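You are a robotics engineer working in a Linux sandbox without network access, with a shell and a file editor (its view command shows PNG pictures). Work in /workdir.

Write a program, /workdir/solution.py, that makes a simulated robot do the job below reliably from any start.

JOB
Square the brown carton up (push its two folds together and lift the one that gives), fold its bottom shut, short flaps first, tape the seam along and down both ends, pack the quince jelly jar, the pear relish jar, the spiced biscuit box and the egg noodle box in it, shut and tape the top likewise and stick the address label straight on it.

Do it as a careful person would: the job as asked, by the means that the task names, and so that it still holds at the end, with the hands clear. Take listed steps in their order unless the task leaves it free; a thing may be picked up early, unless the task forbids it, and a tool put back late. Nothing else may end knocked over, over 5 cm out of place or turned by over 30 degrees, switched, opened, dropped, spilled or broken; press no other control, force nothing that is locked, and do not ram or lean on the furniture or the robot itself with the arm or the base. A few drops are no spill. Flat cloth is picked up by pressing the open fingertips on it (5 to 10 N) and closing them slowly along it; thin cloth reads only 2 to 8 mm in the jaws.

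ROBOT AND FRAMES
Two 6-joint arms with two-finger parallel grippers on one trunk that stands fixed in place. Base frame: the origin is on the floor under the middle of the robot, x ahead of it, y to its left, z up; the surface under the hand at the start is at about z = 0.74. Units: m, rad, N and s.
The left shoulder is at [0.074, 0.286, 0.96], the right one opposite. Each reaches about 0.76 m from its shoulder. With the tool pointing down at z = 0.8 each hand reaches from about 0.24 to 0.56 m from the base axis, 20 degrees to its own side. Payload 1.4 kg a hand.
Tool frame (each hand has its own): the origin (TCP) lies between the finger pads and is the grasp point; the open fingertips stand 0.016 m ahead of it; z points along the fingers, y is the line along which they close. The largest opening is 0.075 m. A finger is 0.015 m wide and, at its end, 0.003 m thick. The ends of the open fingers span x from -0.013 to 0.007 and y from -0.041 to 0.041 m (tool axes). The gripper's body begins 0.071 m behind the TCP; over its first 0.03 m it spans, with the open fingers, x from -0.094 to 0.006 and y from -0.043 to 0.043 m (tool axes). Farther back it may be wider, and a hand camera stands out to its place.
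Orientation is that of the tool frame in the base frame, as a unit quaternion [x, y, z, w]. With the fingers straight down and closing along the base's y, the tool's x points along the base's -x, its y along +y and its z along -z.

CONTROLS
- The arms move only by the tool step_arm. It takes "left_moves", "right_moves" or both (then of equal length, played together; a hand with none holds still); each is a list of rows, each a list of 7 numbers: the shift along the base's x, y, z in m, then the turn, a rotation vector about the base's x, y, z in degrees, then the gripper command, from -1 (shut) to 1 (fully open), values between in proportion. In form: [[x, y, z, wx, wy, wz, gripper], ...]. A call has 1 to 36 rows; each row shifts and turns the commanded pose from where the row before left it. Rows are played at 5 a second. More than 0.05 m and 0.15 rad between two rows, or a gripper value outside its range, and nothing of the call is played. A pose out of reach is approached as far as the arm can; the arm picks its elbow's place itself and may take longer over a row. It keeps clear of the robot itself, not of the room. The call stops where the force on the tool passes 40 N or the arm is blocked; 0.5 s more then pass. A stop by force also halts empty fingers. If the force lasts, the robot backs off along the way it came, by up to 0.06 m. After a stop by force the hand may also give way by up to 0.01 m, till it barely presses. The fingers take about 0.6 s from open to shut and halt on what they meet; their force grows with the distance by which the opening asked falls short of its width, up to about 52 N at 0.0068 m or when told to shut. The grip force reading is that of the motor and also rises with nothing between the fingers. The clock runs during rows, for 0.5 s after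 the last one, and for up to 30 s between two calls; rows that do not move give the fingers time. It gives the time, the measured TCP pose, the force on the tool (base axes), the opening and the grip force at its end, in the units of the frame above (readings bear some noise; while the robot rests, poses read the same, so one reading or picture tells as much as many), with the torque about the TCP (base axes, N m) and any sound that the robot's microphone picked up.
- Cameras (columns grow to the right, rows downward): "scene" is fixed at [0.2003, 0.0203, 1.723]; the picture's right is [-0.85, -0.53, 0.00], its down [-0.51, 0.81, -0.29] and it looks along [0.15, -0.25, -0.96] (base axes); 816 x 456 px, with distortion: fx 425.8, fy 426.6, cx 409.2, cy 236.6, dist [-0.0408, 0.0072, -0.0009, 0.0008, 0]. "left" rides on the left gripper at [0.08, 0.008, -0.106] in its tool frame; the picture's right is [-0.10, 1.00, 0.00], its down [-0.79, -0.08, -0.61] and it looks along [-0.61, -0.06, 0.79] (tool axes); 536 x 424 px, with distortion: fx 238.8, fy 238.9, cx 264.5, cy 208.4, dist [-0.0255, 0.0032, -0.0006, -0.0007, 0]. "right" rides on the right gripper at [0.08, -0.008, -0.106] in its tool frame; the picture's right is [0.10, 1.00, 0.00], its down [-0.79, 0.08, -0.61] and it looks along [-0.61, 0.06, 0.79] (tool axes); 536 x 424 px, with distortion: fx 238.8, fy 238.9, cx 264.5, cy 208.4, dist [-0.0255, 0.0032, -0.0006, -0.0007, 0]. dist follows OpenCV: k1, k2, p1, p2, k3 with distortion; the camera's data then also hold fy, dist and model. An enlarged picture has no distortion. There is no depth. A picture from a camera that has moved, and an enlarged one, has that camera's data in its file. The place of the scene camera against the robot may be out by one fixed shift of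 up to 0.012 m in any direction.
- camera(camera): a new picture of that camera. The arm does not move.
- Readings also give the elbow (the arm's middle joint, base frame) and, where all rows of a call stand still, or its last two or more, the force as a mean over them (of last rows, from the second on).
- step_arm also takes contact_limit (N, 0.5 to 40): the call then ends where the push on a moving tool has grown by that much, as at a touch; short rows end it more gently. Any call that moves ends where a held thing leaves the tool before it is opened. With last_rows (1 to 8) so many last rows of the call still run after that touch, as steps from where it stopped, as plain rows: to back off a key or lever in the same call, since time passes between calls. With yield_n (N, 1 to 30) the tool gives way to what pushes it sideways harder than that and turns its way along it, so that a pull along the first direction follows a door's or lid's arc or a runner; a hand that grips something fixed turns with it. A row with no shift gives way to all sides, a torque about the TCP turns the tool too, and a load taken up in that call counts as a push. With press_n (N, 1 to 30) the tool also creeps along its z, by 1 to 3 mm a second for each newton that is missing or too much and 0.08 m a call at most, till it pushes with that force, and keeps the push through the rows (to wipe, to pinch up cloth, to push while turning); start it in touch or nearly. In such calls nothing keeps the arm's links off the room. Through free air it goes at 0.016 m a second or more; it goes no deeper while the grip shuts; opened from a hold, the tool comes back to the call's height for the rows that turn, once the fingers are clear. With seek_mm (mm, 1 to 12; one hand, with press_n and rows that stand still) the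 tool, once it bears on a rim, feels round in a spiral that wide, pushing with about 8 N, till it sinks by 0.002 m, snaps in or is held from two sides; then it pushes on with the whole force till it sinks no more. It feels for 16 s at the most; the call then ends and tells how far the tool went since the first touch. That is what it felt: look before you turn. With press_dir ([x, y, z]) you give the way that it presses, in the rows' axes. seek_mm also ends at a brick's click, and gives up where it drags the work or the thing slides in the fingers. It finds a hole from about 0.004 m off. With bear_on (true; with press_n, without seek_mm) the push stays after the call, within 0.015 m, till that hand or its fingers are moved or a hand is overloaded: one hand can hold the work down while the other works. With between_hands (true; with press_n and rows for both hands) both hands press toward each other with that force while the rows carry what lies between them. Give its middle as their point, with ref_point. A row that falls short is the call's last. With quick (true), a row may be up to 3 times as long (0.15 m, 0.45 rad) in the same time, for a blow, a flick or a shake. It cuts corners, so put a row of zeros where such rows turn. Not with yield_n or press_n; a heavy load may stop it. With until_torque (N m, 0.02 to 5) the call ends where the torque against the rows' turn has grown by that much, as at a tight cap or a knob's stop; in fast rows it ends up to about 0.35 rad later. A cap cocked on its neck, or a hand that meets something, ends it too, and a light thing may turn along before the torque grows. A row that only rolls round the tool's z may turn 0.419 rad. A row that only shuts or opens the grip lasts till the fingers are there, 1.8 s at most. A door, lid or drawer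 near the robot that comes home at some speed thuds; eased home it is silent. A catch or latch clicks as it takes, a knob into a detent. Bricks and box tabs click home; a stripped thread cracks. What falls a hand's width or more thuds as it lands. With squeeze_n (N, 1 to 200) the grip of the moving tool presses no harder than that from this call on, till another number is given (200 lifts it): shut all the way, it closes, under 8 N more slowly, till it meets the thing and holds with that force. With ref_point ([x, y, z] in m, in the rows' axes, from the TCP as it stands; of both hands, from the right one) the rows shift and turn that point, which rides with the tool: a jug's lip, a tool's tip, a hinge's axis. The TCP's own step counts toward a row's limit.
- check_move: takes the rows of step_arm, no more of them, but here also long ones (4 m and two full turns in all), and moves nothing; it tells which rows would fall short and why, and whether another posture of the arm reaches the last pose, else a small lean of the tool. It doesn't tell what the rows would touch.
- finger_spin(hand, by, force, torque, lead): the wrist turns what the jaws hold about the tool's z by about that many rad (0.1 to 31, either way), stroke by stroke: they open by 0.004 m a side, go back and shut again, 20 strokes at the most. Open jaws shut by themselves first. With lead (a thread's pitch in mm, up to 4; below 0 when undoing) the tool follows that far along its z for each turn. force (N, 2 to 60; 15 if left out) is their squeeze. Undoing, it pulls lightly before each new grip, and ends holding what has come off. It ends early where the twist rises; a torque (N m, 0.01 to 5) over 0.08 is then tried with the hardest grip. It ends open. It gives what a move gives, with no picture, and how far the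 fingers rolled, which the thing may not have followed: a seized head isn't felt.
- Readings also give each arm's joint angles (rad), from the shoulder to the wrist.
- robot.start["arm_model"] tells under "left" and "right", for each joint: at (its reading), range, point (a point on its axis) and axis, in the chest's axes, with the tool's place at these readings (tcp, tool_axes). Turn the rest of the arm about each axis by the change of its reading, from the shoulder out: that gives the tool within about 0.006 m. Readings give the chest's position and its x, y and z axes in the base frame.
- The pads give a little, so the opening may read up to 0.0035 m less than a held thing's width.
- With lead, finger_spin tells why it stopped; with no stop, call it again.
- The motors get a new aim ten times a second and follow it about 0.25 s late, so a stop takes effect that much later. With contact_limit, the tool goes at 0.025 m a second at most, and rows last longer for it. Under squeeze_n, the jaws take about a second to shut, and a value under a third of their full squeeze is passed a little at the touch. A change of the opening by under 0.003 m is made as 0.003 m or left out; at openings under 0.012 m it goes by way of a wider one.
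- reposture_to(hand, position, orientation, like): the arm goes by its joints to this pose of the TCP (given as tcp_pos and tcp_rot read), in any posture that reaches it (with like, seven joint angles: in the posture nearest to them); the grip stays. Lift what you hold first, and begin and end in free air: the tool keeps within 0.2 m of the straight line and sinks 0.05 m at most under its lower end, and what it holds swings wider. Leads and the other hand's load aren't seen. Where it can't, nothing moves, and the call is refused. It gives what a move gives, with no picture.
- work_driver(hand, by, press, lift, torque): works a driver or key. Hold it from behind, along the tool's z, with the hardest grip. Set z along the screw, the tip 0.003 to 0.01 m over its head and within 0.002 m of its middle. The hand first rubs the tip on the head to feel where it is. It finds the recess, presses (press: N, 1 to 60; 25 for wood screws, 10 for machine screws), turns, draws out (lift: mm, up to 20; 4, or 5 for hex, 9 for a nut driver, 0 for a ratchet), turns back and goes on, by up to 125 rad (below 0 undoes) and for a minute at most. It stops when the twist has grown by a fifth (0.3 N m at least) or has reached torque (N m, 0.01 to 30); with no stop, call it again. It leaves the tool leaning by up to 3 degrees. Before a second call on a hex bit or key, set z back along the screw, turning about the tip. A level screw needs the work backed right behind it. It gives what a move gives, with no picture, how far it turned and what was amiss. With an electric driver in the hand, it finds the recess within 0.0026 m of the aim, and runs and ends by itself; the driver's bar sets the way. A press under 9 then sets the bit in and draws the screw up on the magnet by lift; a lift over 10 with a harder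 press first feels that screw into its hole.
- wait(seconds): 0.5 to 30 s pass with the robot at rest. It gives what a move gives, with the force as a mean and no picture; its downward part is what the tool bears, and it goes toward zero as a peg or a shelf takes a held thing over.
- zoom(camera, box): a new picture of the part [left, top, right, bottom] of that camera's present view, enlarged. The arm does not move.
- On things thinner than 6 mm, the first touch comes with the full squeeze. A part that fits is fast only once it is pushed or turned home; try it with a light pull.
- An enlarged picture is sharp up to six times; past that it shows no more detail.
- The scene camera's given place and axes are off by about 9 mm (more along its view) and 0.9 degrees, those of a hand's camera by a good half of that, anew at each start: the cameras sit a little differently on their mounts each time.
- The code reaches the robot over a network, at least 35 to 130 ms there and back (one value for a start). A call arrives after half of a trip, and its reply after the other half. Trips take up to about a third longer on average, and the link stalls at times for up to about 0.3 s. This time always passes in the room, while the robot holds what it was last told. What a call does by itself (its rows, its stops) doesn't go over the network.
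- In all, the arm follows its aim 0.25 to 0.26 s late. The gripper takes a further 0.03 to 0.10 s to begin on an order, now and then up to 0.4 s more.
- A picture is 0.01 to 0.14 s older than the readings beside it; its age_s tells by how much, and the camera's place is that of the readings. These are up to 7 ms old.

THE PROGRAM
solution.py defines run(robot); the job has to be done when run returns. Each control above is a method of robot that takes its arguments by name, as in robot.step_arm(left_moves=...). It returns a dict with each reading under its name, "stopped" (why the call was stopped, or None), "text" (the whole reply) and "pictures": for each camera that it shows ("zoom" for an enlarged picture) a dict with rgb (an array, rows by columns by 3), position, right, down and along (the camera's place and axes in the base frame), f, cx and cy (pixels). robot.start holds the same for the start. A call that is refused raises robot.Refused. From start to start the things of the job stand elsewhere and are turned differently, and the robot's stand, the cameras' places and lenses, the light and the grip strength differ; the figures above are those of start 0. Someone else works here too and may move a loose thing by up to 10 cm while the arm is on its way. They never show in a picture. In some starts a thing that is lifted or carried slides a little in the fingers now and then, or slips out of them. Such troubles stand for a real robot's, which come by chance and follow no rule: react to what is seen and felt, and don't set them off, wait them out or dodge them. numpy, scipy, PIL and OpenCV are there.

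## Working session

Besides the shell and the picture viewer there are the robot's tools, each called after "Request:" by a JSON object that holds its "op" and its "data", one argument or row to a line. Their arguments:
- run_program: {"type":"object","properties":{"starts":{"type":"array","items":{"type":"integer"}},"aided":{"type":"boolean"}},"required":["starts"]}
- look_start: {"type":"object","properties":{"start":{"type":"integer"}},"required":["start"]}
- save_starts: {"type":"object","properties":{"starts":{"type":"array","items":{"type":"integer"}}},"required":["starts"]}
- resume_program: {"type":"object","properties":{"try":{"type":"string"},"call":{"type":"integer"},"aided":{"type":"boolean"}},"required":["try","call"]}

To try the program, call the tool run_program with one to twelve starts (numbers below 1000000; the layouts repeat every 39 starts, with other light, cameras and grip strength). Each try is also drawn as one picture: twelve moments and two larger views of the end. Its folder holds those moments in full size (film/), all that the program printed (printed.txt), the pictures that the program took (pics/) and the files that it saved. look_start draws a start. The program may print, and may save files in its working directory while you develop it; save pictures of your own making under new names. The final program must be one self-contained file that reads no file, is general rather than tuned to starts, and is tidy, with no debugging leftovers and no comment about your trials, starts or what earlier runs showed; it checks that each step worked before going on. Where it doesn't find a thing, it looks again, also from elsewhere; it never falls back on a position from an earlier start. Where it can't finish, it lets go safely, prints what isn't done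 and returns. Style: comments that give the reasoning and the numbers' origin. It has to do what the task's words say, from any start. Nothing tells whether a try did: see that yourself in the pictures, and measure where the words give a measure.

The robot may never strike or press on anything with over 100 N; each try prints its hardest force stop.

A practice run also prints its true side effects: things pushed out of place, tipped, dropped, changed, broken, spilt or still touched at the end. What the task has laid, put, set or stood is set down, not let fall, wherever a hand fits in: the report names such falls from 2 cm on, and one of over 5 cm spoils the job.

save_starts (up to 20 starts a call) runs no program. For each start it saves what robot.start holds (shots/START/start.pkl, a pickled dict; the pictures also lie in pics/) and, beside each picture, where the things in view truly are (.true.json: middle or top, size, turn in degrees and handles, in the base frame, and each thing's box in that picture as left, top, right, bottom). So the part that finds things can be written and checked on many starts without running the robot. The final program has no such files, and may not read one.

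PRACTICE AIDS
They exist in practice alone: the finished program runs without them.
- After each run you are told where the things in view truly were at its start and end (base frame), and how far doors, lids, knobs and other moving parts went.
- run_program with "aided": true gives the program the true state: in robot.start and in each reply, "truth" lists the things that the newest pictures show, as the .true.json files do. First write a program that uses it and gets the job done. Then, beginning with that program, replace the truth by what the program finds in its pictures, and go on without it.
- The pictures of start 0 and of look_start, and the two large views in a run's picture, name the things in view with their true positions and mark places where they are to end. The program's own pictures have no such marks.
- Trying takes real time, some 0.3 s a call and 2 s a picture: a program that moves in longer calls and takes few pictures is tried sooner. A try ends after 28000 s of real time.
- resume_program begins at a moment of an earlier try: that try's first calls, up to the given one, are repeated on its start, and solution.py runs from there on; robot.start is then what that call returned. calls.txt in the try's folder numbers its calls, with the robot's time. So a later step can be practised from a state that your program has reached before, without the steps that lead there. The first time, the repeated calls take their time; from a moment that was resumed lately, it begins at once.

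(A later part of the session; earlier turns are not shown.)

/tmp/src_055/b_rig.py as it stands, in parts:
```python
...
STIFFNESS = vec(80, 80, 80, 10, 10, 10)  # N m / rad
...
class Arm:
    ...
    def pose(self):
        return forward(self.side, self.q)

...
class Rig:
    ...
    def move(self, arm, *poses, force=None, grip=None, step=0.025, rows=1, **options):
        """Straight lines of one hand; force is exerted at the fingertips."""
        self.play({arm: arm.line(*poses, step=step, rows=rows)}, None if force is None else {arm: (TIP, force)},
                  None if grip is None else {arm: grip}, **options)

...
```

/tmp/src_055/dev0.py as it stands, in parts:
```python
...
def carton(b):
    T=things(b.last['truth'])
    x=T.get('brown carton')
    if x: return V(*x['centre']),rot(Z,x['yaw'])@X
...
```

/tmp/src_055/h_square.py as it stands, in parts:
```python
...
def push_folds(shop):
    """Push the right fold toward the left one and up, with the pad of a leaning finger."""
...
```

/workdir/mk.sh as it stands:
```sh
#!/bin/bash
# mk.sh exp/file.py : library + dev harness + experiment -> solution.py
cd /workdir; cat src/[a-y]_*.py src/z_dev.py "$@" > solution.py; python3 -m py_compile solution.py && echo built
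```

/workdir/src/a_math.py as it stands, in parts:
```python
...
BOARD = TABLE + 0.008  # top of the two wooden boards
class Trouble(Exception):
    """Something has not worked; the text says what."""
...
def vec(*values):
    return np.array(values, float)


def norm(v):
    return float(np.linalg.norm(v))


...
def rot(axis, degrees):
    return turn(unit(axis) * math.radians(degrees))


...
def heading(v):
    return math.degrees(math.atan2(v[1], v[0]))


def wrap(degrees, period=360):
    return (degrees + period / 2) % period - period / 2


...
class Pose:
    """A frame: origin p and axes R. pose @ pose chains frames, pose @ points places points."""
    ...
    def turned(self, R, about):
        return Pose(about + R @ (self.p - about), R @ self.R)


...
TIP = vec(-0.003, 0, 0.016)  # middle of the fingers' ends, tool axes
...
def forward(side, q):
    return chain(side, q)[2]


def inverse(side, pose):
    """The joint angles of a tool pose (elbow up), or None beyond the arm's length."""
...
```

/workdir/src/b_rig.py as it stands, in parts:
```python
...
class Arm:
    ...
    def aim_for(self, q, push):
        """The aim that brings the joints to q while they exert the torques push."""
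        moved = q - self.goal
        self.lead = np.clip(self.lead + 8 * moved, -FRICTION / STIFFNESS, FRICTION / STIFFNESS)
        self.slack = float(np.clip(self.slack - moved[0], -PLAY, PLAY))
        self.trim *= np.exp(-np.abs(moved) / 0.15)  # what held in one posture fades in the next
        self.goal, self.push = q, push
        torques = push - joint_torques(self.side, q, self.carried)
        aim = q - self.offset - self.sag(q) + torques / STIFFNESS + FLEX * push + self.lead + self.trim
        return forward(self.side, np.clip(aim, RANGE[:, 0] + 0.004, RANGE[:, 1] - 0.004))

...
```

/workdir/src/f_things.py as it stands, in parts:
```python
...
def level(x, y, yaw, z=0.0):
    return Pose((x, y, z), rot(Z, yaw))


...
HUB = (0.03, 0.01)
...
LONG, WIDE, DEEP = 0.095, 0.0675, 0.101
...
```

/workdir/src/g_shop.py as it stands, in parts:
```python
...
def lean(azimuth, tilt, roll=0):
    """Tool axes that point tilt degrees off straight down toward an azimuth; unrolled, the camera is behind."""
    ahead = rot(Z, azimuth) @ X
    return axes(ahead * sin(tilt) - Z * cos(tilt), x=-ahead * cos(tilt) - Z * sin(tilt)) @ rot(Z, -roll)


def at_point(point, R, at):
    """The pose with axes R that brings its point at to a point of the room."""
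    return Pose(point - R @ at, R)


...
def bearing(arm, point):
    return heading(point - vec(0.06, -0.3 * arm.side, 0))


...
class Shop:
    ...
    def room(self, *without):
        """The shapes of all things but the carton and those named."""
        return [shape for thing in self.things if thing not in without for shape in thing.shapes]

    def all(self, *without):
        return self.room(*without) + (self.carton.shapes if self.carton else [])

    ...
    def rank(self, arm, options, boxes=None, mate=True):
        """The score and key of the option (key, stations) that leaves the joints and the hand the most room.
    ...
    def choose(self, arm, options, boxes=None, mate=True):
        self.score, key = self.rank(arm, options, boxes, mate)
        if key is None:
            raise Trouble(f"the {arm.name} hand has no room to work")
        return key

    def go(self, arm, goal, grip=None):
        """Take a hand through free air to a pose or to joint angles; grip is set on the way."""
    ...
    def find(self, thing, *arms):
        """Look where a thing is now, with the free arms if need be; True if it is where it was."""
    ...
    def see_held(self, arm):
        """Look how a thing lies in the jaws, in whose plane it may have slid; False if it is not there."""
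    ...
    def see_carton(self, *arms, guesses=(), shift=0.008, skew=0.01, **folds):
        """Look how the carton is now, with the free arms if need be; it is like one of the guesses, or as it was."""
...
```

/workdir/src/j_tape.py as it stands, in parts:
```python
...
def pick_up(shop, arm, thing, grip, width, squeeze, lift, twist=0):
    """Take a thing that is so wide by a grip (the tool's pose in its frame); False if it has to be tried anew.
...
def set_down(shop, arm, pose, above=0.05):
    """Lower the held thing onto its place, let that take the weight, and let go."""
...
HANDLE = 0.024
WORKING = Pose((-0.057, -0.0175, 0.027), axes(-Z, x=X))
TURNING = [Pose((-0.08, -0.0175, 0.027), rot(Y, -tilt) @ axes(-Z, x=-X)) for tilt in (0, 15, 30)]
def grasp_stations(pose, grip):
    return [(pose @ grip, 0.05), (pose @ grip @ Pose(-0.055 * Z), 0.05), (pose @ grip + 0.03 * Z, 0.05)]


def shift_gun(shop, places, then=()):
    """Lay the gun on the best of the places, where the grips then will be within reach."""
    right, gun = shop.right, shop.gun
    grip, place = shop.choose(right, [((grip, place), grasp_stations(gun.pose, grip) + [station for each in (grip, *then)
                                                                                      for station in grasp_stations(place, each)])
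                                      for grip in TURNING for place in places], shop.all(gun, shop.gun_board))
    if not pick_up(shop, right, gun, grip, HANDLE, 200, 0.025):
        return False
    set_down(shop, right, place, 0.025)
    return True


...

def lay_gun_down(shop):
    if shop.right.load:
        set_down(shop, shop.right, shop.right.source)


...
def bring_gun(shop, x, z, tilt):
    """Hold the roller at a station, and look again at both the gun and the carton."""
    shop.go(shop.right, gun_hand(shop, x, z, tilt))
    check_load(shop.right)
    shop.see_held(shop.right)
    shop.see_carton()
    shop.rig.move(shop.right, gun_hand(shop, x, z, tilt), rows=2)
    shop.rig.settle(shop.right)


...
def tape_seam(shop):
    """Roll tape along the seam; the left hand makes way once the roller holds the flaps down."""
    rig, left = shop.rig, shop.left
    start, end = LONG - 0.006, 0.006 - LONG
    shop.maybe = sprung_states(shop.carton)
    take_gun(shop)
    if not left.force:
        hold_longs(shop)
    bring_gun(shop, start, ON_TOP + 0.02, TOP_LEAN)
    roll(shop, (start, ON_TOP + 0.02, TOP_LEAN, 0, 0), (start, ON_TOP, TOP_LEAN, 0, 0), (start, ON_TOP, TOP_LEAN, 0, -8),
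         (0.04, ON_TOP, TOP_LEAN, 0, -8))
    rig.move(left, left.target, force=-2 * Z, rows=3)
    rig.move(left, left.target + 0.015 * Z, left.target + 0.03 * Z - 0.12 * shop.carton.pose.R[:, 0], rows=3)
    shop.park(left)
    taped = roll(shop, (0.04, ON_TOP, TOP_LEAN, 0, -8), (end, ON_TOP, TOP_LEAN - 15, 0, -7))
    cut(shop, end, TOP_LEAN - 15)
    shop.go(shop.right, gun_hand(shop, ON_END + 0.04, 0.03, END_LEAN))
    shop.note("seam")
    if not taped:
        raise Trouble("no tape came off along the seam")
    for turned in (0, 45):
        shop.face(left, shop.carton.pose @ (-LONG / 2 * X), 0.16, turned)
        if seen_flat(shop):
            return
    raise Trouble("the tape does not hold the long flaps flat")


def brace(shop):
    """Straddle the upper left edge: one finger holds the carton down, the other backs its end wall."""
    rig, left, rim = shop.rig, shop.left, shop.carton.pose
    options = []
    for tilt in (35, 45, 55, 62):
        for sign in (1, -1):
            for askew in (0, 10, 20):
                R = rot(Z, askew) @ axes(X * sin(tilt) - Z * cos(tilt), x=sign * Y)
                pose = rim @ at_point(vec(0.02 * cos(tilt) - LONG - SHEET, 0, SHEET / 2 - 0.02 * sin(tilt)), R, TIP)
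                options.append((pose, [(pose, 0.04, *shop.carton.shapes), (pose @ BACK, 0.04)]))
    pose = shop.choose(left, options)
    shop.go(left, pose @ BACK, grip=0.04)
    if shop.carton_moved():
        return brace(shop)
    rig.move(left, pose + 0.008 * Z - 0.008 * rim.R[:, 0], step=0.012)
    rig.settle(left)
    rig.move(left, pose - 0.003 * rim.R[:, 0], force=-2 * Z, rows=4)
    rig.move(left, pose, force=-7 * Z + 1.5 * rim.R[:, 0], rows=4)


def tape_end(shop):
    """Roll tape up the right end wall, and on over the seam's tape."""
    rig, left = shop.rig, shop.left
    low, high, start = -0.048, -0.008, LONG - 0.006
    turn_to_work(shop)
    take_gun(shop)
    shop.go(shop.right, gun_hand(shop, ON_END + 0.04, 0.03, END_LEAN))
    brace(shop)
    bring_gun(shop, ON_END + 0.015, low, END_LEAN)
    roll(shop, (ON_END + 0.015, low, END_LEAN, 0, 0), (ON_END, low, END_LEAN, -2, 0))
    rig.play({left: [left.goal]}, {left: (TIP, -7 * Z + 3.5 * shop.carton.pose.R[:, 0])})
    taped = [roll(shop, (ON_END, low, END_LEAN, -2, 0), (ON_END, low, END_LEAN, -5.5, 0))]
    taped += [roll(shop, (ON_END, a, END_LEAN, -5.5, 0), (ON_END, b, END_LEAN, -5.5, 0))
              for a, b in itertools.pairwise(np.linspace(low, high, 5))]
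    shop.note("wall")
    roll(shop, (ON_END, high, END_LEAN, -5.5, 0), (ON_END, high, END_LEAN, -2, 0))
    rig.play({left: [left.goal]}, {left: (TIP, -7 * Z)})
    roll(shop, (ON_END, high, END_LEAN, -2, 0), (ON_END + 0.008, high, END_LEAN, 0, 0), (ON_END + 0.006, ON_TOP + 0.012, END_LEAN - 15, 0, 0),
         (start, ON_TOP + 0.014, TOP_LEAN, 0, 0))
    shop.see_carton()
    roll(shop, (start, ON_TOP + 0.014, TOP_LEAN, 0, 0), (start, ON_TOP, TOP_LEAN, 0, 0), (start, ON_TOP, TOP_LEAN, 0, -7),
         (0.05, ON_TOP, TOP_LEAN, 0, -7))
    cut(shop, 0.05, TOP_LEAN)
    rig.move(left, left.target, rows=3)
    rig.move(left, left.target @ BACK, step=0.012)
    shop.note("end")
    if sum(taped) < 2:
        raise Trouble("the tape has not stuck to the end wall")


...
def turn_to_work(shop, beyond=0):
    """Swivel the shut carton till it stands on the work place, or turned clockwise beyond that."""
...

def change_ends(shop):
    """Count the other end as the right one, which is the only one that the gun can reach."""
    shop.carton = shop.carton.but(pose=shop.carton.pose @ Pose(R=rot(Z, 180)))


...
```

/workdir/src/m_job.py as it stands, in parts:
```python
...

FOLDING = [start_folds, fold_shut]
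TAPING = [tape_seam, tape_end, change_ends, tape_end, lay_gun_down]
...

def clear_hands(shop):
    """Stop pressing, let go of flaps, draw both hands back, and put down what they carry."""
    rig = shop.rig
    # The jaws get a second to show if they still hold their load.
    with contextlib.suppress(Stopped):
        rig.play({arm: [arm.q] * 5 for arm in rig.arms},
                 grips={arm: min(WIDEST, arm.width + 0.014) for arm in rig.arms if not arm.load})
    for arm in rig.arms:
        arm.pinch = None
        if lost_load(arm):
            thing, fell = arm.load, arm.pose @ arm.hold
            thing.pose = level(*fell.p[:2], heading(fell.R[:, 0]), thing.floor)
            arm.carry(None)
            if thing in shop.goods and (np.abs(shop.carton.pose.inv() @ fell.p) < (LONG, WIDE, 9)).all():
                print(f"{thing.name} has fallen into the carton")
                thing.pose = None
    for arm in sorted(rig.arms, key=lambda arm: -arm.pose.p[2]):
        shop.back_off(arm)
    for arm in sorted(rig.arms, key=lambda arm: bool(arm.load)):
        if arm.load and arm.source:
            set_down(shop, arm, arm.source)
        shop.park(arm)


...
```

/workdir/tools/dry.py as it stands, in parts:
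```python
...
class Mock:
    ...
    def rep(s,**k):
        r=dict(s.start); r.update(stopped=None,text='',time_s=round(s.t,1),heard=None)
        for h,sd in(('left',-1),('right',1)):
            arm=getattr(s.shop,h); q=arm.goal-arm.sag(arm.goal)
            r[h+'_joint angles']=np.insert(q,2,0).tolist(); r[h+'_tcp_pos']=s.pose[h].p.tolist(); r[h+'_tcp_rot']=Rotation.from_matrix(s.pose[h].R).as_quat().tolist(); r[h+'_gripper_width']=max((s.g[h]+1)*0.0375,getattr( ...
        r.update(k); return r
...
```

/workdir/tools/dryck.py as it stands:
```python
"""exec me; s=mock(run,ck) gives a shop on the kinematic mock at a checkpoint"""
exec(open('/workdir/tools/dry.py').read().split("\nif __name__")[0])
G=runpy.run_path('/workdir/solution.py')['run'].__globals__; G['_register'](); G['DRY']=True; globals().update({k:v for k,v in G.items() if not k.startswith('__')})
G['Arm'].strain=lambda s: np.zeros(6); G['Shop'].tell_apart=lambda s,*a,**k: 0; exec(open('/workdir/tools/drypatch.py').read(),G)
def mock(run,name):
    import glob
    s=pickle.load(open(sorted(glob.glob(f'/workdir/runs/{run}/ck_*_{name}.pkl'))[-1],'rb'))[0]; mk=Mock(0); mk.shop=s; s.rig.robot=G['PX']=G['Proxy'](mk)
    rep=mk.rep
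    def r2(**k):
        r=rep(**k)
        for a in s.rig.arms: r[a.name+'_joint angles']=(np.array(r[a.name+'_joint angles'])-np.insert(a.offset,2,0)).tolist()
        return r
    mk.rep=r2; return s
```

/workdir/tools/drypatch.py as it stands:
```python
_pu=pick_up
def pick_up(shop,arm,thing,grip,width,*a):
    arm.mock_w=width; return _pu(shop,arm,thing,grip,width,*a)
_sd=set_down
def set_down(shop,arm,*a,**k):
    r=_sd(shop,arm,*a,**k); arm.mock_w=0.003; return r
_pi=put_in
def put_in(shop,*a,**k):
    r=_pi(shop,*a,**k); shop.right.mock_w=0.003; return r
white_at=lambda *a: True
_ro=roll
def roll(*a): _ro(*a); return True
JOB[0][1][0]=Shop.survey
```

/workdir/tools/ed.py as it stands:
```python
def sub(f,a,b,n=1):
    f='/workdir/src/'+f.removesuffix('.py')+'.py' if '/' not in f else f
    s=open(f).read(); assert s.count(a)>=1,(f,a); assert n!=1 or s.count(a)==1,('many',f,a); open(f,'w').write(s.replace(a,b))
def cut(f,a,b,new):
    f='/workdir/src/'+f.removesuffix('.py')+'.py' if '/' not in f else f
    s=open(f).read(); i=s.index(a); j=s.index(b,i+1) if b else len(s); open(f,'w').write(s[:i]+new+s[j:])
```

```bash
cd /workdir; cat > /tmp/e.py <<'E'
exec(open('/workdir/tools/ed.py').read())
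sub('b_rig','''        self.goal, self.push = q, push
''','''        if push.any() and not self.load:
            # The robot takes an arm for blocked whose aim, with all its leads, is 0.1 m ahead of it.
            push = push * min(1, 0.07 / norm(forward(self.side, q + push / STIFFNESS).p - forward(self.side, q).p))
        self.goal, self.push = q, push
''')
sub('j_tape','''    """Hold the roller at a station, and look again at both the gun and the carton."""''','''    """Hold the roller at a station, and look how the gun lies in the jaws."""''')
sub('j_tape','''    shop.see_held(shop.right)
    shop.see_carton()
''','''    shop.see_held(shop.right)
''')
sub('j_tape','''    brace(shop)
    bring_gun(''','''    brace(shop)
    shop.see_carton()
    bring_gun(''')
sub('j_tape','start, end = LONG - 0.006, 0.006 - LONG','start, end = LONG - 0.009, 0.006 - LONG')
sub('j_tape','low, high, start = -0.048, -0.008, LONG - 0.006','low, high, start = -0.048, -0.008, LONG - 0.007')
cut('j_tape','def shift_gun(','def lay_gun_down(','''def swing_gun(shop):
    """A gun that has fallen out of reach is swung about its heavy roll, till its handle points at the robot."""
    right, gun = shop.right, shop.gun
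    hub = gun.pose @ vec(*HUB, 0)
    by = float(np.clip(wrap(bearing(right, hub) - gun.place[2]), -60, 60))

    def hand(R, share, gap=0.0):
        frame, side = gun.pose.turned(rot(Z, by * share), hub), math.copysign(1, by)
        return at_point(frame @ vec(-0.125, side * (HANDLE / 2 + 0.005 + gap) - 0.0175, 0.02), R, TIP)

    leans = (lean(bearing(right, hub) + azimuth, tilt, roll) for azimuth in (-40, 0, 40) for tilt in (10, 25, 40, 50) for roll in (-90, 0, 90))
    R = shop.choose(right, [(R, [(hand(R, 0, 0.015), 0, *gun.shapes), (hand(R, 0, 0.015) + 0.05 * Z, 0), (hand(R, 1), 0)]) for R in leans],
                    shop.all(gun, shop.gun_board))
    shop.go(right, hand(R, 0, 0.015) + 0.05 * Z, grip=0)
    shop.rig.move(right, hand(R, 0, 0.015), *(hand(R, share) for share in np.linspace(0, 1, 7)), hand(R, 1, 0.02), step=0.008)
    shop.rig.move(right, right.target + 0.06 * Z)
    gun.pose = gun.pose.turned(rot(Z, 0.8 * by), hub)
    shop.find(gun, right)


def shift_gun(shop, places, then=()):
    """Lay the gun on the best of the places, where the grips then will be within reach."""
    right, gun, boxes = shop.right, shop.gun, shop.all(shop.gun, shop.gun_board)
    grips = [grip for grip in [*TURNING, WORKING] if shop.rank(right, [(grip, grasp_stations(gun.pose, grip))], boxes)[0] > 0]
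    if not grips:
        return swing_gun(shop)
    grip, place = shop.choose(right, [((grip, place), grasp_stations(gun.pose, grip) + [station for each in (grip, *then)
                                                                                      for station in grasp_stations(place, each)])
                                      for grip in grips for place in places], boxes)
    if pick_up(shop, right, gun, grip, HANDLE, 200, 0.025):
        set_down(shop, right, place, 0.025)


def take_gun(shop):
    right, gun, board = shop.right, shop.gun, shop.gun_board.pose
    if right.load:
        return
    shop.find(gun, right)
    shop.gun_home = shop.gun_home or gun.pose
    for _ in range(6):
        if gun.floor < BOARD or min(right.room(inverse(1, pose)) for pose, _ in grasp_stations(gun.pose, WORKING)) < 0.05:
            shift_gun(shop, [level(*(board @ (along * Y))[:2], yaw, BOARD) @ Pose(-vec(*HUB, 0))
                             for yaw in range(20, 76, 5) for along in (-0.06, -0.03, 0, 0.03, 0.06)], [WORKING])
        elif pick_up(shop, right, gun, WORKING, HANDLE, 200, 0.07):
            return
    raise Trouble("the right hand does not get hold of the tape gun")


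''')
E
python3 /tmp/e.py; ./mk.sh exp/s1.py; sed -i 's/    s=pickle.load(open(sorted(glob.glob(f.\/workdir\/runs\/{run}\/ck_\*_{name}.pkl.))\[-1\],.rb.))\[0\]; mk=Mock(0)/    s=pickle.load(open(sorted(glob.glob(f"\/workdir\/runs\/{run}\/ck_*_{name}.pkl"))[-1],"rb"))[0]; s.shunned=[]; mk=Mock(0)/' tools/dryck.py; cat > /tmp/t2.py <<'E'
exec(open('/workdir/tools/dryck.py').read())
Mock.reposture_to=lambda s,**k: s.rep()
print('--93'); s=mock('055_start93','clear_hands'); print(s.gun.place,s.gun.floor,s.gun_board.pose.p,heading(s.gun_board.pose.R[:,0])); take_gun(s); print(s.right.source.p)
print('--109'); s=mock('055_start109','clear_hands'); turn_to_work(s); print(s.carton.pose.p)
print('--103'); s=mock('055_start103','change_ends'); turn_to_work(s); print(s.carton.pose.p)
print('--50'); s=mock('055_start50','clear_hands'); clear_hands(s); s.carton=s.carton; push_folds(s)
print('--106'); s=mock('055_start106','fold_shut'); take_gun(s)
E
python3 /tmp/t2.py 2>&1 | cut -c1-200 | grep -v "^NOTE\|AIM"
```

```text
built
--93
[ 0.4154 -0.7036 37.4027] 0.74 [ 0.4572 -0.5982  0.74  ] 101.43035910860223
choose r 0.23 #5/36 az=-85 tilt=25 x=[-1.  -0.1 -0. ] 0.0s s0:touch0 0.003, s1:J3 0.32, s0:touch1 0.033 <swing_gun:2090>
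choose r 1.40 #74/180 az=-11 tilt=15 x=[-0.9  0.2 -0.3] 0.0s  <shift_gun:2105>
[ 0.3774 -0.6337  0.748 ]
--109
choose r 1.03 #440/720 az=91 tilt=2 x=[-0.9  0.5  0. ] 0.4s  <choose_both:2264>
choose l 1.07 #230/540 az=-59 tilt=30 x=[ 0.5  0.8 -0.2] 0.5s  <choose_both:2266>
[ 0.42   -0.1102  0.843 ]
--103
Traceback (most recent call last):
  File "/tmp/t2.py", line 5, in <module>
    print('--103'); s=mock('055_start103','change_ends'); turn_to_work(s); print(s.carton.pose.p)
                                                          ~~~~~~~~~~~~^^^
  File "/workdir/solution.py", line 2320, in turn_to_work
    lay_gun_down(shop)
    ~~~~~~~~~~~~^^^^^^
  File "/workdir/solution.py", line 2129, in lay_gun_down
    set_down(shop, shop.right, shop.right.source)
    ~~~~~~~~^^^^^^^^^^^^^^^^^^^^^^^^^^^^^^^^^^^^^
  File "<string>", line 6, in set_down
  File "/workdir/solution.py", line 2053, in set_down
    check_load(arm)
    ~~~~~~~~~~^^^^^
  File "/workdir/solution.py", line 2010, in check_load
    raise Trouble(f"{arm.load.name} has slipped")
sol.Trouble: the tape gun has slipped
```

```bash
cd /workdir; ls; wc -l src/*.py solution.py; cat /tmp/t2.py; cat mk.sh; cat exp/s1.py
```

```text
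__pycache__
exp
mk.sh
pics
runs
shots
solution.py
src
start0
tools
view
   178 src/a_math.py
   275 src/b_rig.py
   187 src/c_calib.py
   183 src/d_space.py
   164 src/dev0.py
    58 src/dev1.py
   218 src/e_sight.py
   188 src/f_things.py
   289 src/g_shop.py
   140 src/h_square.py
   341 src/i_flaps.py
   391 src/j_tape.py
   145 src/k_pack.py
   180 src/l_label.py
    98 src/m_job.py
   175 src/z_dev.py
  2988 solution.py
  6198 total
exec(open('/workdir/tools/dryck.py').read())
Mock.reposture_to=lambda s,**k: s.rep()
print('--93'); s=mock('055_start93','clear_hands'); print(s.gun.place,s.gun.floor,s.gun_board.pose.p,heading(s.gun_board.pose.R[:,0])); take_gun(s); print(s.right.source.p)
print('--109'); s=mock('055_start109','clear_hands'); turn_to_work(s); print(s.carton.pose.p)
print('--103'); s=mock('055_start103','change_ends'); turn_to_work(s); print(s.carton.pose.p)
print('--50'); s=mock('055_start50','clear_hands'); clear_hands(s); s.carton=s.carton; push_folds(s)
print('--106'); s=mock('055_start106','fold_shut'); take_gun(s)
#!/bin/bash
# mk.sh exp/file.py : library + dev harness + experiment -> solution.py
cd /workdir; cat src/[a-y]_*.py src/z_dev.py "$@" > solution.py; python3 -m py_compile solution.py && echo built
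```

```bash
cd /workdir; cat > /tmp/t2.py <<'EOF'
exec(open('/workdir/tools/dryck.py').read())
Mock.reposture_to=lambda s,**k: s.rep()
import traceback
def tr(f):
    try: f()
    except Exception: traceback.print_exc()
def a():
    print('--103'); s=mock('055_start103','change_ends'); s.right.mock_w=0.0218; turn_to_work(s); print(s.carton.pose.p)
def b():
    print('--50'); s=mock('055_start50','clear_hands'); clear_hands(s); s.carton=s.carton; push_folds(s)
def c():
    print('--106'); s=mock('055_start106','fold_shut'); take_gun(s)
for f in (a,b,c): tr(f)
EOF
export OMP_NUM_THREADS=1; ./mk.sh exp/s1.py; (timeout 1500 python3 tools/dry.py $(seq 0 38) > /tmp/dry_all.txt 2>&1 &) ; timeout 500 python3 /tmp/t2.py 2>&1 | tail -60 | cut -c1-200
```

```text
built
Traceback (most recent call last):
  File "/tmp/t2.py", line 5, in tr
    try: f()
         ~^^
  File "/tmp/t2.py", line 10, in b
    print('--50'); s=mock('055_start50','clear_hands'); clear_hands(s); s.carton=s.carton; push_folds(s)
                                                                                           ~~~~~~~~~~^^^
  File "/workdir/solution.py", line 1632, in push_folds
    pin_lower_flap(shop)
    ~~~~~~~~~~~~~~^^^^^^
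  File "/workdir/solution.py", line 1593, in pin_lower_flap
    pose, low = shop.choose(left, options)
                ~~~~~~~~~~~^^^^^^^^^^^^^^^
  File "/workdir/solution.py", line 2937, in _choose
    try: key = _choose0(self, arm, options, *a, **k)
               ~~~~~~~~^^^^^^^^^^^^^^^^^^^^^^^^^^^^^
  File "/workdir/solution.py", line 1334, in choose
    raise Trouble(f"the {arm.name} hand has no room to work")
sol.Trouble: the left hand has no room to work
--103
NOTE down  l: F=[0. 0. 0.] err=[-0.  0. -0.] w=0.0750 r: F=[0. 0. 0.] err=[-0.  0. -0.] w=0.0218 
choose r 1.05 #623/720 az=120 tilt=8 x=[-0.9 -0.5 -0. ] 0.7s  <choose_both:2264>
choose l 1.03 #306/540 az=-60 tilt=60 x=[-0.3  0.4 -0.9] 0.3s  <choose_both:2266>
NOTE swivelled  l: F=[0. 0. 0.] err=[-0.  0. -0.] w=0.0030 r: F=[0. 0. 0.] err=[-0.  0. -0.] w=0.0030 
choose r 1.15 #549/720 az=90 tilt=25 x=[-1.  0. -0.] 0.7s  <choose_both:2264>
choose l 1.23 #306/540 az=-60 tilt=60 x=[-0.3  0.4 -0.9] 0.4s  <choose_both:2266>
NOTE swivelled  l: F=[0. 0. 0.] err=[-0.  0. -0.] w=0.0030 r: F=[0. 0. 0.] err=[-0.  0.  0.] w=0.0030 
[ 0.42  -0.18   0.843]
--50
   AIM left [0. 0. 0. 0. 0. 0.] 
choose r 1.40 #4/8 az=60 tilt=28 x=[-0.9 -0.2 -0.3] 0.0s  <push_folds:1623>
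  WHY s1:mate -0.046, s1:touch-1 -0.046, s0:touch5 -0.016 <pin_lower_flap:1593>
  WHY s1:mate -0.018, s1:touch-1 -0.018, s0:touch5 -0.015 <pin_lower_flap:1593>
  WHY s0:touch7 -0.014, s0:touch5 -0.013, s0:touch3 -0.005 <pin_lower_flap:1593>
--106
choose r 1.40 #24/180 az=0 tilt=0 x=[-1.   0.2  0. ] 0.1s  <shift_gun:2105>
NOTE grip  l: F=[0. 0. 0.] err=[ 0. -0.  0.] w=0.0750 r: F=[0. 0. 0.] err=[-0.  0. -0.] w=0.0240 
NOTE down  l: F=[0. 0. 0.] err=[ 0. -0.  0.] w=0.0750 r: F=[0. 0. 0.] err=[-0.  0. -0.] w=0.0240 
NOTE grip  l: F=[0. 0. 0.] err=[ 0. -0.  0.] w=0.0750 r: F=[0. 0. 0.] err=[-0.  0. -0.] w=0.0240 
```

```bash
cd /workdir; cat src/a_math.py src/b_rig.py
```

```text
import contextlib
import copy
import functools
import itertools
import math

import cv2
import numpy as np
from scipy.optimize import least_squares
from scipy.spatial.transform import Rotation

X, Y, Z = np.eye(3)
TABLE = 0.74
BOARD = TABLE + 0.008  # top of the two wooden boards


class Trouble(Exception):
    """Something has not worked; the text says what."""


class Stopped(Trouble):
    """The robot has broken off a move."""


# ---------------------------------------------------------------- geometry

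def vec(*values):
    return np.array(values, float)


def norm(v):
    return float(np.linalg.norm(v))


def unit(v):
    return np.asarray(v, float) / np.linalg.norm(v)


def cross(a, b):
    return np.array([a[1] * b[2] - a[2] * b[1], a[2] * b[0] - a[0] * b[2], a[0] * b[1] - a[1] * b[0]])


def turn(rotvec):
    return cv2.Rodrigues(np.asarray(rotvec, float))[0]


def rot(axis, degrees):
    return turn(unit(axis) * math.radians(degrees))


def rotvec(R):
    return Rotation.from_matrix(R).as_rotvec()


def cos(degrees):
    return math.cos(math.radians(degrees))


def sin(degrees):
    return math.sin(math.radians(degrees))


def heading(v):
    return math.degrees(math.atan2(v[1], v[0]))


def wrap(degrees, period=360):
    return (degrees + period / 2) % period - period / 2


def axes(z, x=None, y=None):
    """Right-handed axes with this z, and x or y as near as can be to the given one."""
    z = unit(z)
    if x is None:
        x = cross(y, z)
    x = unit(x - z * np.dot(x, z))
    return np.column_stack([x, cross(z, x), z])


class Pose:
    """A frame: origin p and axes R. pose @ pose chains frames, pose @ points places points."""

    def __init__(self, p=(0, 0, 0), R=np.eye(3)):
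        self.p, self.R = np.array(p, float), np.array(R, float)

    def __matmul__(self, other):
        if isinstance(other, Pose):
            return Pose(self.p + self.R @ other.p, self.R @ other.R)
        return self.p + np.asarray(other, float) @ self.R.T

    def __add__(self, shift):
        return Pose(self.p + shift, self.R)

    def __sub__(self, shift):
        return Pose(self.p - shift, self.R)

    def inv(self):
        return Pose(-self.p @ self.R, self.R.T)

    def toward(self, other, share):
        return Pose(self.p + share * (other.p - self.p), turn(share * rotvec(other.R @ self.R.T)) @ self.R)

    def turned(self, R, about):
        return Pose(about + R @ (self.p - about), R @ self.R)


# ---------------------------------------------------------------- arm model
# Lengths and joint ranges are those of robot.start["arm_model"], whose third joint is fixed
# and left out here. side is +1 for the right arm and -1 for the left, its mirror image.

# The elbow is kept from stretching, at 0.24, where its friction would read as a huge force.
RANGE = np.array([[-2.583, 3.019], [-1.536, 2.059], [0.38, 3.054],
                  [-1.536, 1.536], [0.035, 3.107], [-2.059, 2.059]])
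UPPER_ARM, FOREARM, WRIST = vec(0, 0, 0.264), vec(-0.06, 0, 0.245), vec(0, 0, 0.074)
HAND = vec(0.044, 0, 0.1664)  # from the fifth joint to the TCP, tool axes
TIP = vec(-0.003, 0, 0.016)  # middle of the fingers' ends, tool axes


def chain(side, q):
    """A point on each joint's axis, the axes, and the tool's pose."""
    R = turn(side * q[0] * Z)
    at = vec(0.06, -0.3 * side, 0.96)
    points, spins = [at], [side * Z]
    at = at + 0.02 * R[:, 0]
    for angle, link in zip(q[1:4], (UPPER_ARM, FOREARM, WRIST)):
        points.append(at)
        spins.append(R[:, 1])
        R = R @ turn(angle * Y)
        at = at + R @ link
    spins.append(side * R[:, 0])
    R = R @ turn(side * (q[4] - math.pi / 2) * X)
    spins.append(side * R[:, 2])
    R = R @ turn(side * q[5] * Z)
    return np.array(points + [at, at]), np.array(spins), Pose(at + R @ HAND, R)


def forward(side, q):
    return chain(side, q)[2]


def inverse(side, pose):
    """The joint angles of a tool pose (elbow up), or None beyond the arm's length."""
    w = pose.p - pose.R @ HAND - vec(0.06, -0.3 * side, 0.96)
    azimuth = math.atan2(w[1], w[0])
    R = turn(-azimuth * Z) @ pose.R
    pitch = math.atan2(R[0, 2], R[2, 2])
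    out = math.hypot(w[0], w[1]) - 0.02 - WRIST[2] * math.sin(pitch)
    up = w[2] - WRIST[2] * math.cos(pitch)
    a, b = UPPER_ARM[2], math.hypot(FOREARM[0], FOREARM[2])
    bend = (out * out + up * up - a * a - b * b) / (2 * a * b)
    if abs(bend) > 1:
        return None
    bend = math.acos(bend)
    q2 = math.atan2(out, up) - math.atan2(b * math.sin(bend), a + b * math.cos(bend))
    q3 = bend + math.atan2(-FOREARM[0], FOREARM[2])
    level = vec(math.cos(pitch), 0, -math.sin(pitch))
    return vec(side * azimuth, q2, q3, wrap(pitch - q2 - q3, 2 * math.pi),
               math.acos(min(1, max(-1, side * R[1, 2]))),
               side * math.atan2(cross(level, R[:, 0]) @ R[:, 2], level @ R[:, 0]))


def joint_torques(side, q, loads):
    """Torques at the joints of forces given as (point in tool axes, force in base axes)."""
    points, spins, tool = chain(side, q)
    torques = np.zeros(6)
    for at, force in loads:
        torques += (spins * np.cross(tool @ at - points, force)).sum(1)
    return torques


def own_weight(side, q):
    """Torques of the arm's weight, from rough link masses (kg) at the links' middles."""
    points, spins, tool = chain(side, q)
    middles = [*(points[1:4] + points[2:5]) / 2, points[4], tool @ vec(-0.035, 0, -0.09)]
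    torques = np.zeros(6)
    for last, (mass, at) in enumerate(zip((1.4, 1.0, 0.46, 0.35, 0.65), middles), 2):
        torques[:last] += (spins * np.cross(at - points, -9.81 * mass * Z)).sum(1)[:last]
    return torques


# ---------------------------------------------------------------- driving the arms
# Each joint is a spring between its aim and its reading, with dry friction. These figures
# follow from how far the readings trail the aims under known loads. Leading the aim by
# torque / stiffness makes a hand rest where it is wanted and push with a chosen force.

STIFFNESS = vec(80, 80, 80, 10, 10, 10)  # N m / rad
FRICTION = vec(0.35, 0.75, 0.55, 0.06, 0.065, 0.047)  # N m
FLEX = np.radians([0.05, 0.05, 0.08, 0.45, 0.45, 0.45])  # rad / N m, beyond what the motors read
PLAY = math.radians(0.26)  # slack of the first joint; weight takes up that of the others
WIDEST = 0.075


class Arm:
    """One arm. Poses and joint angles are true ones unless their name says read or aim."""

    def __init__(self, name):
        self.name, self.side = name, 1 if name == "right" else -1
        self.offset = np.zeros(6)  # true minus read joint angles, found by calibrate()
        self.mount = None  # the hand camera in tool axes
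        self.carry(None)
        self.lead, self.trim, self.slack = np.zeros(6), np.zeros(6), 0.0
        self.aim = self.goal = self.grip = None
        self.source = self.girth = None  # where its load was picked up, and how wide it read
        self.pinch = None  # the flap that it holds, and the tool's pose in that flap's frame

    def carry(self, thing, hold=None):
        """Note what the hand holds, and that thing's frame in tool axes."""
        self.load, self.hold = thing, hold
        self.carried = [(hold @ thing.middle, -thing.weight * Z)] if thing else []
        self.held = placed(hold, thing.balls) if thing else np.zeros((0, 4))

    def take_reading(self, reply):
        self.read = np.delete(np.array(reply[self.name + "_joint angles"], float), 2)
        self.read_pose = Pose(reply[self.name + "_tcp_pos"],
                              Rotation.from_quat(reply[self.name + "_tcp_rot"]).as_matrix())
        self.width = reply[self.name + "_gripper_width"]

    def sag(self, q):
        weight = own_weight(self.side, q) + joint_torques(self.side, q, self.carried)
        return FLEX * weight + vec(self.slack, 0, 0, 0, 0, 0)

    @property
    def q(self):
        return self.read + self.offset + self.sag(self.read) - FLEX * self.strain()

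    @property
    def pose(self):
        return forward(self.side, self.q)

    @property
    def tip(self):
        return self.pose @ TIP

    @property
    def target(self):
        return forward(self.side, self.goal)

    def forget_aim(self):
        """After a stop the robot aims at where it stood, from where a load has since sunk."""
        self.aim = forward(self.side, self.read - joint_torques(self.side, self.read, self.carried) / STIFFNESS)
        self.lead, self.trim, self.push = np.zeros(6), np.zeros(6), np.zeros(6)
        self.goal, self.force, self.adrift = self.q, None, True
        self.grip = 0 if self.load or self.width < 0.006 else self.width

    def room(self, q):
        """How far (rad) the nearest joint is from its end."""
        if q is None:
            return -9.0
        return min((q - self.offset - RANGE[:, 0]).min(), (RANGE[:, 1] - q + self.offset).min())

    def solve(self, pose):
        q = inverse(self.side, pose)
        if self.room(q) < -0.03:
            raise Trouble(f"the {self.name} hand cannot reach {np.round(pose.p, 2)}")
        return q

    def line(self, *poses, step=0.025, rows=1):
        """Joint angles, one set a row, along straight lines through the poses."""
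        path, start = [], self.target
        for end in poses:
            count = math.ceil(max(rows, norm(end.p - start.p) / step, norm(rotvec(end.R @ start.R.T)) / (4 * step)))
            path += [self.solve(start.toward(end, k / count)) for k in range(1, count + 1)]
            start = end
        return path

    def aim_for(self, q, push):
        """The aim that brings the joints to q while they exert the torques push."""
        moved = q - self.goal
        self.lead = np.clip(self.lead + 8 * moved, -FRICTION / STIFFNESS, FRICTION / STIFFNESS)
        self.slack = float(np.clip(self.slack - moved[0], -PLAY, PLAY))
        self.trim *= np.exp(-np.abs(moved) / 0.15)  # what held in one posture fades in the next
        if push.any() and not self.load:
            # The robot takes an arm for blocked whose aim, with all its leads, is 0.1 m ahead of it.
            push = push * min(1, 0.07 / norm(forward(self.side, q + push / STIFFNESS).p - forward(self.side, q).p))
        self.goal, self.push = q, push
        torques = push - joint_torques(self.side, q, self.carried)
        aim = q - self.offset - self.sag(q) + torques / STIFFNESS + FLEX * push + self.lead + self.trim
        return forward(self.side, np.clip(aim, RANGE[:, 0] + 0.004, RANGE[:, 1] - 0.004))

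    def correct(self):
        """A joint that fell short gets more of a lead; one that overshot is led back."""
        error = self.goal - self.q
        error[np.abs(error) < 0.0006] = 0
        self.trim = np.clip(self.trim + error * (error * self.lead > 0), -0.04, 0.04)
        self.lead = np.where(error == 0, self.lead, np.sign(error) * FRICTION / STIFFNESS)

    def strain(self):
        """Torques that the joints exert on what the hand touches, from how far they trail."""
        aimed = inverse(self.side, self.aim)
        trail = np.zeros(6) if aimed is None else aimed - self.read - self.lead - self.trim
        return trail * STIFFNESS + joint_torques(self.side, self.read, self.carried)

    def felt(self, at=TIP):
        """The force that the hand exerts at a point given in tool axes."""
        points, spins, tool = chain(self.side, self.q)
        levers = np.cross(spins, tool @ at - points)
        return np.linalg.lstsq(levers / FRICTION[:, None], self.strain() / FRICTION, rcond=None)[0]


class Rig:
    """The robot: plays paths of true joint angles and takes pictures with true camera poses."""

    def __init__(self, robot):
        self.robot = robot
        self.left, self.right = self.arms = Arm("left"), Arm("right")
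        for arm in self.arms:
            arm.take_reading(robot.start)
            arm.forget_aim()
            arm.adrift = False
            arm.mount = arm.read_pose.inv() @ View(robot.start["pictures"][arm.name]).pose
        self.lenses = {name: View(robot.start["pictures"][name]) for name in ("scene", "left", "right")}
        self.scene_error = Pose()
        self.heard = ""  # the sounds of the last path

    def play(self, paths, forces=None, grips=None, **options):
        """Play {arm: path} together.

        forces maps an arm to the (point in tool axes, force) that it exerts at the path's end,
        or to a list of these, one a row. grips maps an arm to its opening (m) at the end."""
        count = max(map(len, paths.values()))
        tracks = {}
        for arm, path in paths.items():
            force, push0, grip0 = (forces or {}).get(arm), arm.push, arm.grip
            arm.grip = (grips or {}).get(arm, grip0)
            tracks[arm] = [(arm.aim, grip0)]
            for k in range(count):
                q, share = path[min(k, len(path) - 1)], (k + 1) / count
                if isinstance(force, list):
                    push = joint_torques(arm.side, q, [force[min(k, len(force) - 1)]])
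                else:
                    push = (1 - share) * push0 + share * joint_torques(arm.side, q, [force] if force else [])
                tracks[arm].append((arm.aim_for(q, push), grip0 + share * (arm.grip - grip0)))
            arm.aim, arm.force = tracks[arm][-1][0], force[-1] if isinstance(force, list) else force
        rows, self.heard = {arm: [] for arm in paths}, ""
        for k in range(count):
            steps = {arm: (t[k + 1][0].p - t[k][0].p, rotvec(t[k + 1][0].R @ t[k][0].R.T))
                     for arm, t in tracks.items()}
            # A row may be 0.05 m and 0.15 rad long at the most.
            parts = max(1 + int(max(norm(shift) / 0.048, norm(spin) / 0.145)) for shift, spin in steps.values())
            for arm, (shift, spin) in steps.items():
                grip = min(1.0, max(-1.0, 2 * tracks[arm][k + 1][1] / WIDEST - 1))
                rows[arm] += [[*(shift / parts).tolist(), *np.degrees(spin / parts).tolist(), float(grip)]] * parts
        for first in range(0, len(next(iter(rows.values()))), 36):
            moves = {arm.name + "_moves": r[first:first + 36] for arm, r in rows.items()}
            reply = self.robot.step_arm(**moves, **options)
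            self.heard += str(reply.get("heard") or "")
            for arm in self.arms:
                arm.take_reading(reply)
            if reply["stopped"] or "out of reach" in reply["text"]:
                for arm in self.arms if reply["stopped"] else paths:
                    arm.forget_aim()
                raise Stopped(reply["stopped"] or "a pose was out of reach")

    def take_aim(self, arm):
        """Rows are steps from the robot's aim, which a stop leaves only roughly known. A move by the joints sets it anew."""
        try:
            reply = self.robot.reposture_to(hand=arm.name, position=arm.aim.p.tolist(), like=np.insert(arm.read, 2, 0).tolist(),
                                            orientation=Rotation.from_matrix(arm.aim.R).as_quat().tolist())
        except self.robot.Refused:
            return
        for each in self.arms:
            each.take_reading(reply)
        arm.adrift = False
        log('   AIM', arm.name, (arm.strain() / FRICTION).round(1), reply['text'][:100].replace('\n', ' '))

    def move(self, arm, *poses, force=None, grip=None, step=0.025, rows=1, **options):
        """Straight lines of one hand; force is exerted at the fingertips."""
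        self.play({arm: arm.line(*poses, step=step, rows=rows)}, None if force is None else {arm: (TIP, force)},
                  None if grip is None else {arm: grip}, **options)

    def settle(self, *arms, within=0.0012):
        """Work off what friction or a springy load has left between the goal and the hand."""
        for _ in range(3):
            off = [arm for arm in arms if norm(arm.pose.p - arm.target.p) > within]
            if not off:
                return
            for arm in off:
                arm.correct()
            self.play({arm: [arm.goal] * 2 for arm in off}, {arm: arm.force for arm in off})

    def aimed(self, view, arm):
        """The view with its camera's true pose and with the arms that may hide things in it."""
        view.pose = arm.pose @ arm.mount if arm else self.scene_error @ view.pose
        view.postures = [(each, each.q - each.offset, each.width) for each in self.arms]
        return view

    def preview(self, arm=None):
        """A camera as it stands now, to tell what a picture would take in."""
        return self.aimed(copy.copy(self.lenses[arm.name if arm else "scene"]), arm)

    def look(self, arm=None, box=None):
        """A picture by a hand's camera or, with no arm, the scene's; enlarged if box is given."""
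        name = arm.name if arm else "scene"
        if box is None:
            reply = self.robot.camera(camera=name)
        else:
            reply, name = self.robot.zoom(camera=name, box=[int(round(b)) for b in box]), "zoom"
        return self.aimed(View(reply["pictures"][name], arm), arm)


def joint_line(side, start, end, step=0.035):
    """Joint angles, one set a row, on the straight way in joint space; eased at both ends."""
    probes = [forward(side, start + (end - start) * k / 8) for k in range(9)]
    length = sum(max(norm(a.p - b.p), norm(rotvec(a.R @ b.R.T)) / 3.6) for a, b in zip(probes, probes[1:]))
    count = math.ceil(length / step) + 2
    speeds = np.minimum(1, np.minimum(np.arange(count) + 1, count - np.arange(count)) / 2.5)
    return [start + (end - start) * share for share in np.cumsum(speeds) / speeds.sum()]


# ---------------------------------------------------------------- pictures

class View:
    """A picture with its camera's pose (x right, y down, z along) and lens."""

    def __init__(self, picture, arm=None):
        self.rgb, self.arm = np.ascontiguousarray(picture["rgb"]), arm
        U, _, W = np.linalg.svd(np.column_stack([picture["right"], picture["down"], picture["along"]]))
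        self.pose = Pose(picture["position"], U @ W)
        self.f = picture["f"]
        self.K = np.array([[self.f, 0, picture["cx"]], [0, picture.get("fy", self.f), picture["cy"]], [0, 0, 1]])
        self.dist = np.array(picture.get("dist", np.zeros(5)), float)
        self.size = self.rgb.shape[1::-1]
        self.postures = []
        if arm:
            self.q = arm.q - arm.offset

    def blockers(self):
        """Balls round the arms, grown to close the gaps between them."""
        balls = np.vstack([part for arm, q, width in self.postures for part in arm_balls(arm, q + arm.offset, width)])
        balls[:, 3] += 0.006
        return balls[np.linalg.norm(balls[:, :3] - self.pose.p, axis=1) > balls[:, 3] + 0.012]

    def project(self, points):
        """Pixels of base-frame points; far outside the picture for points that it cannot show."""
        c = (np.asarray(points, float) - self.pose.p) @ self.pose.R
        x, y = c[..., 0] / np.maximum(c[..., 2], 1e-3), c[..., 1] / np.maximum(c[..., 2], 1e-3)
        k1, k2, p1, p2, k3 = self.dist
        r2 = np.minimum(x * x + y * y, 3.0)  # the lens model holds within the field of view only
        radial = 1 + r2 * (k1 + r2 * (k2 + r2 * k3))
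        xc, yc = np.clip(x, -2, 2), np.clip(y, -2, 2)
        u = x * radial + 2 * p1 * xc * yc + p2 * (r2 + 2 * xc * xc)
        v = y * radial + 2 * p2 * xc * yc + p1 * (r2 + 2 * yc * yc)
        return np.stack([self.K[0, 0] * u + self.K[0, 2], self.K[1, 1] * v + self.K[1, 2]], -1)

    def sight(self, pixels):
        """Lines of sight through pixels in the camera's axes, with z = 1."""
        flat = cv2.undistortPoints(np.asarray(pixels, float).reshape(-1, 1, 2), self.K, self.dist).reshape(-1, 2)
        return np.column_stack([flat, np.ones(len(flat))])

    def on_level(self, pixels, z):
        rays = self.sight(pixels) @ self.pose.R.T
        return self.pose.p + rays * ((z - self.pose.p[2]) / rays[:, 2])[:, None]
```

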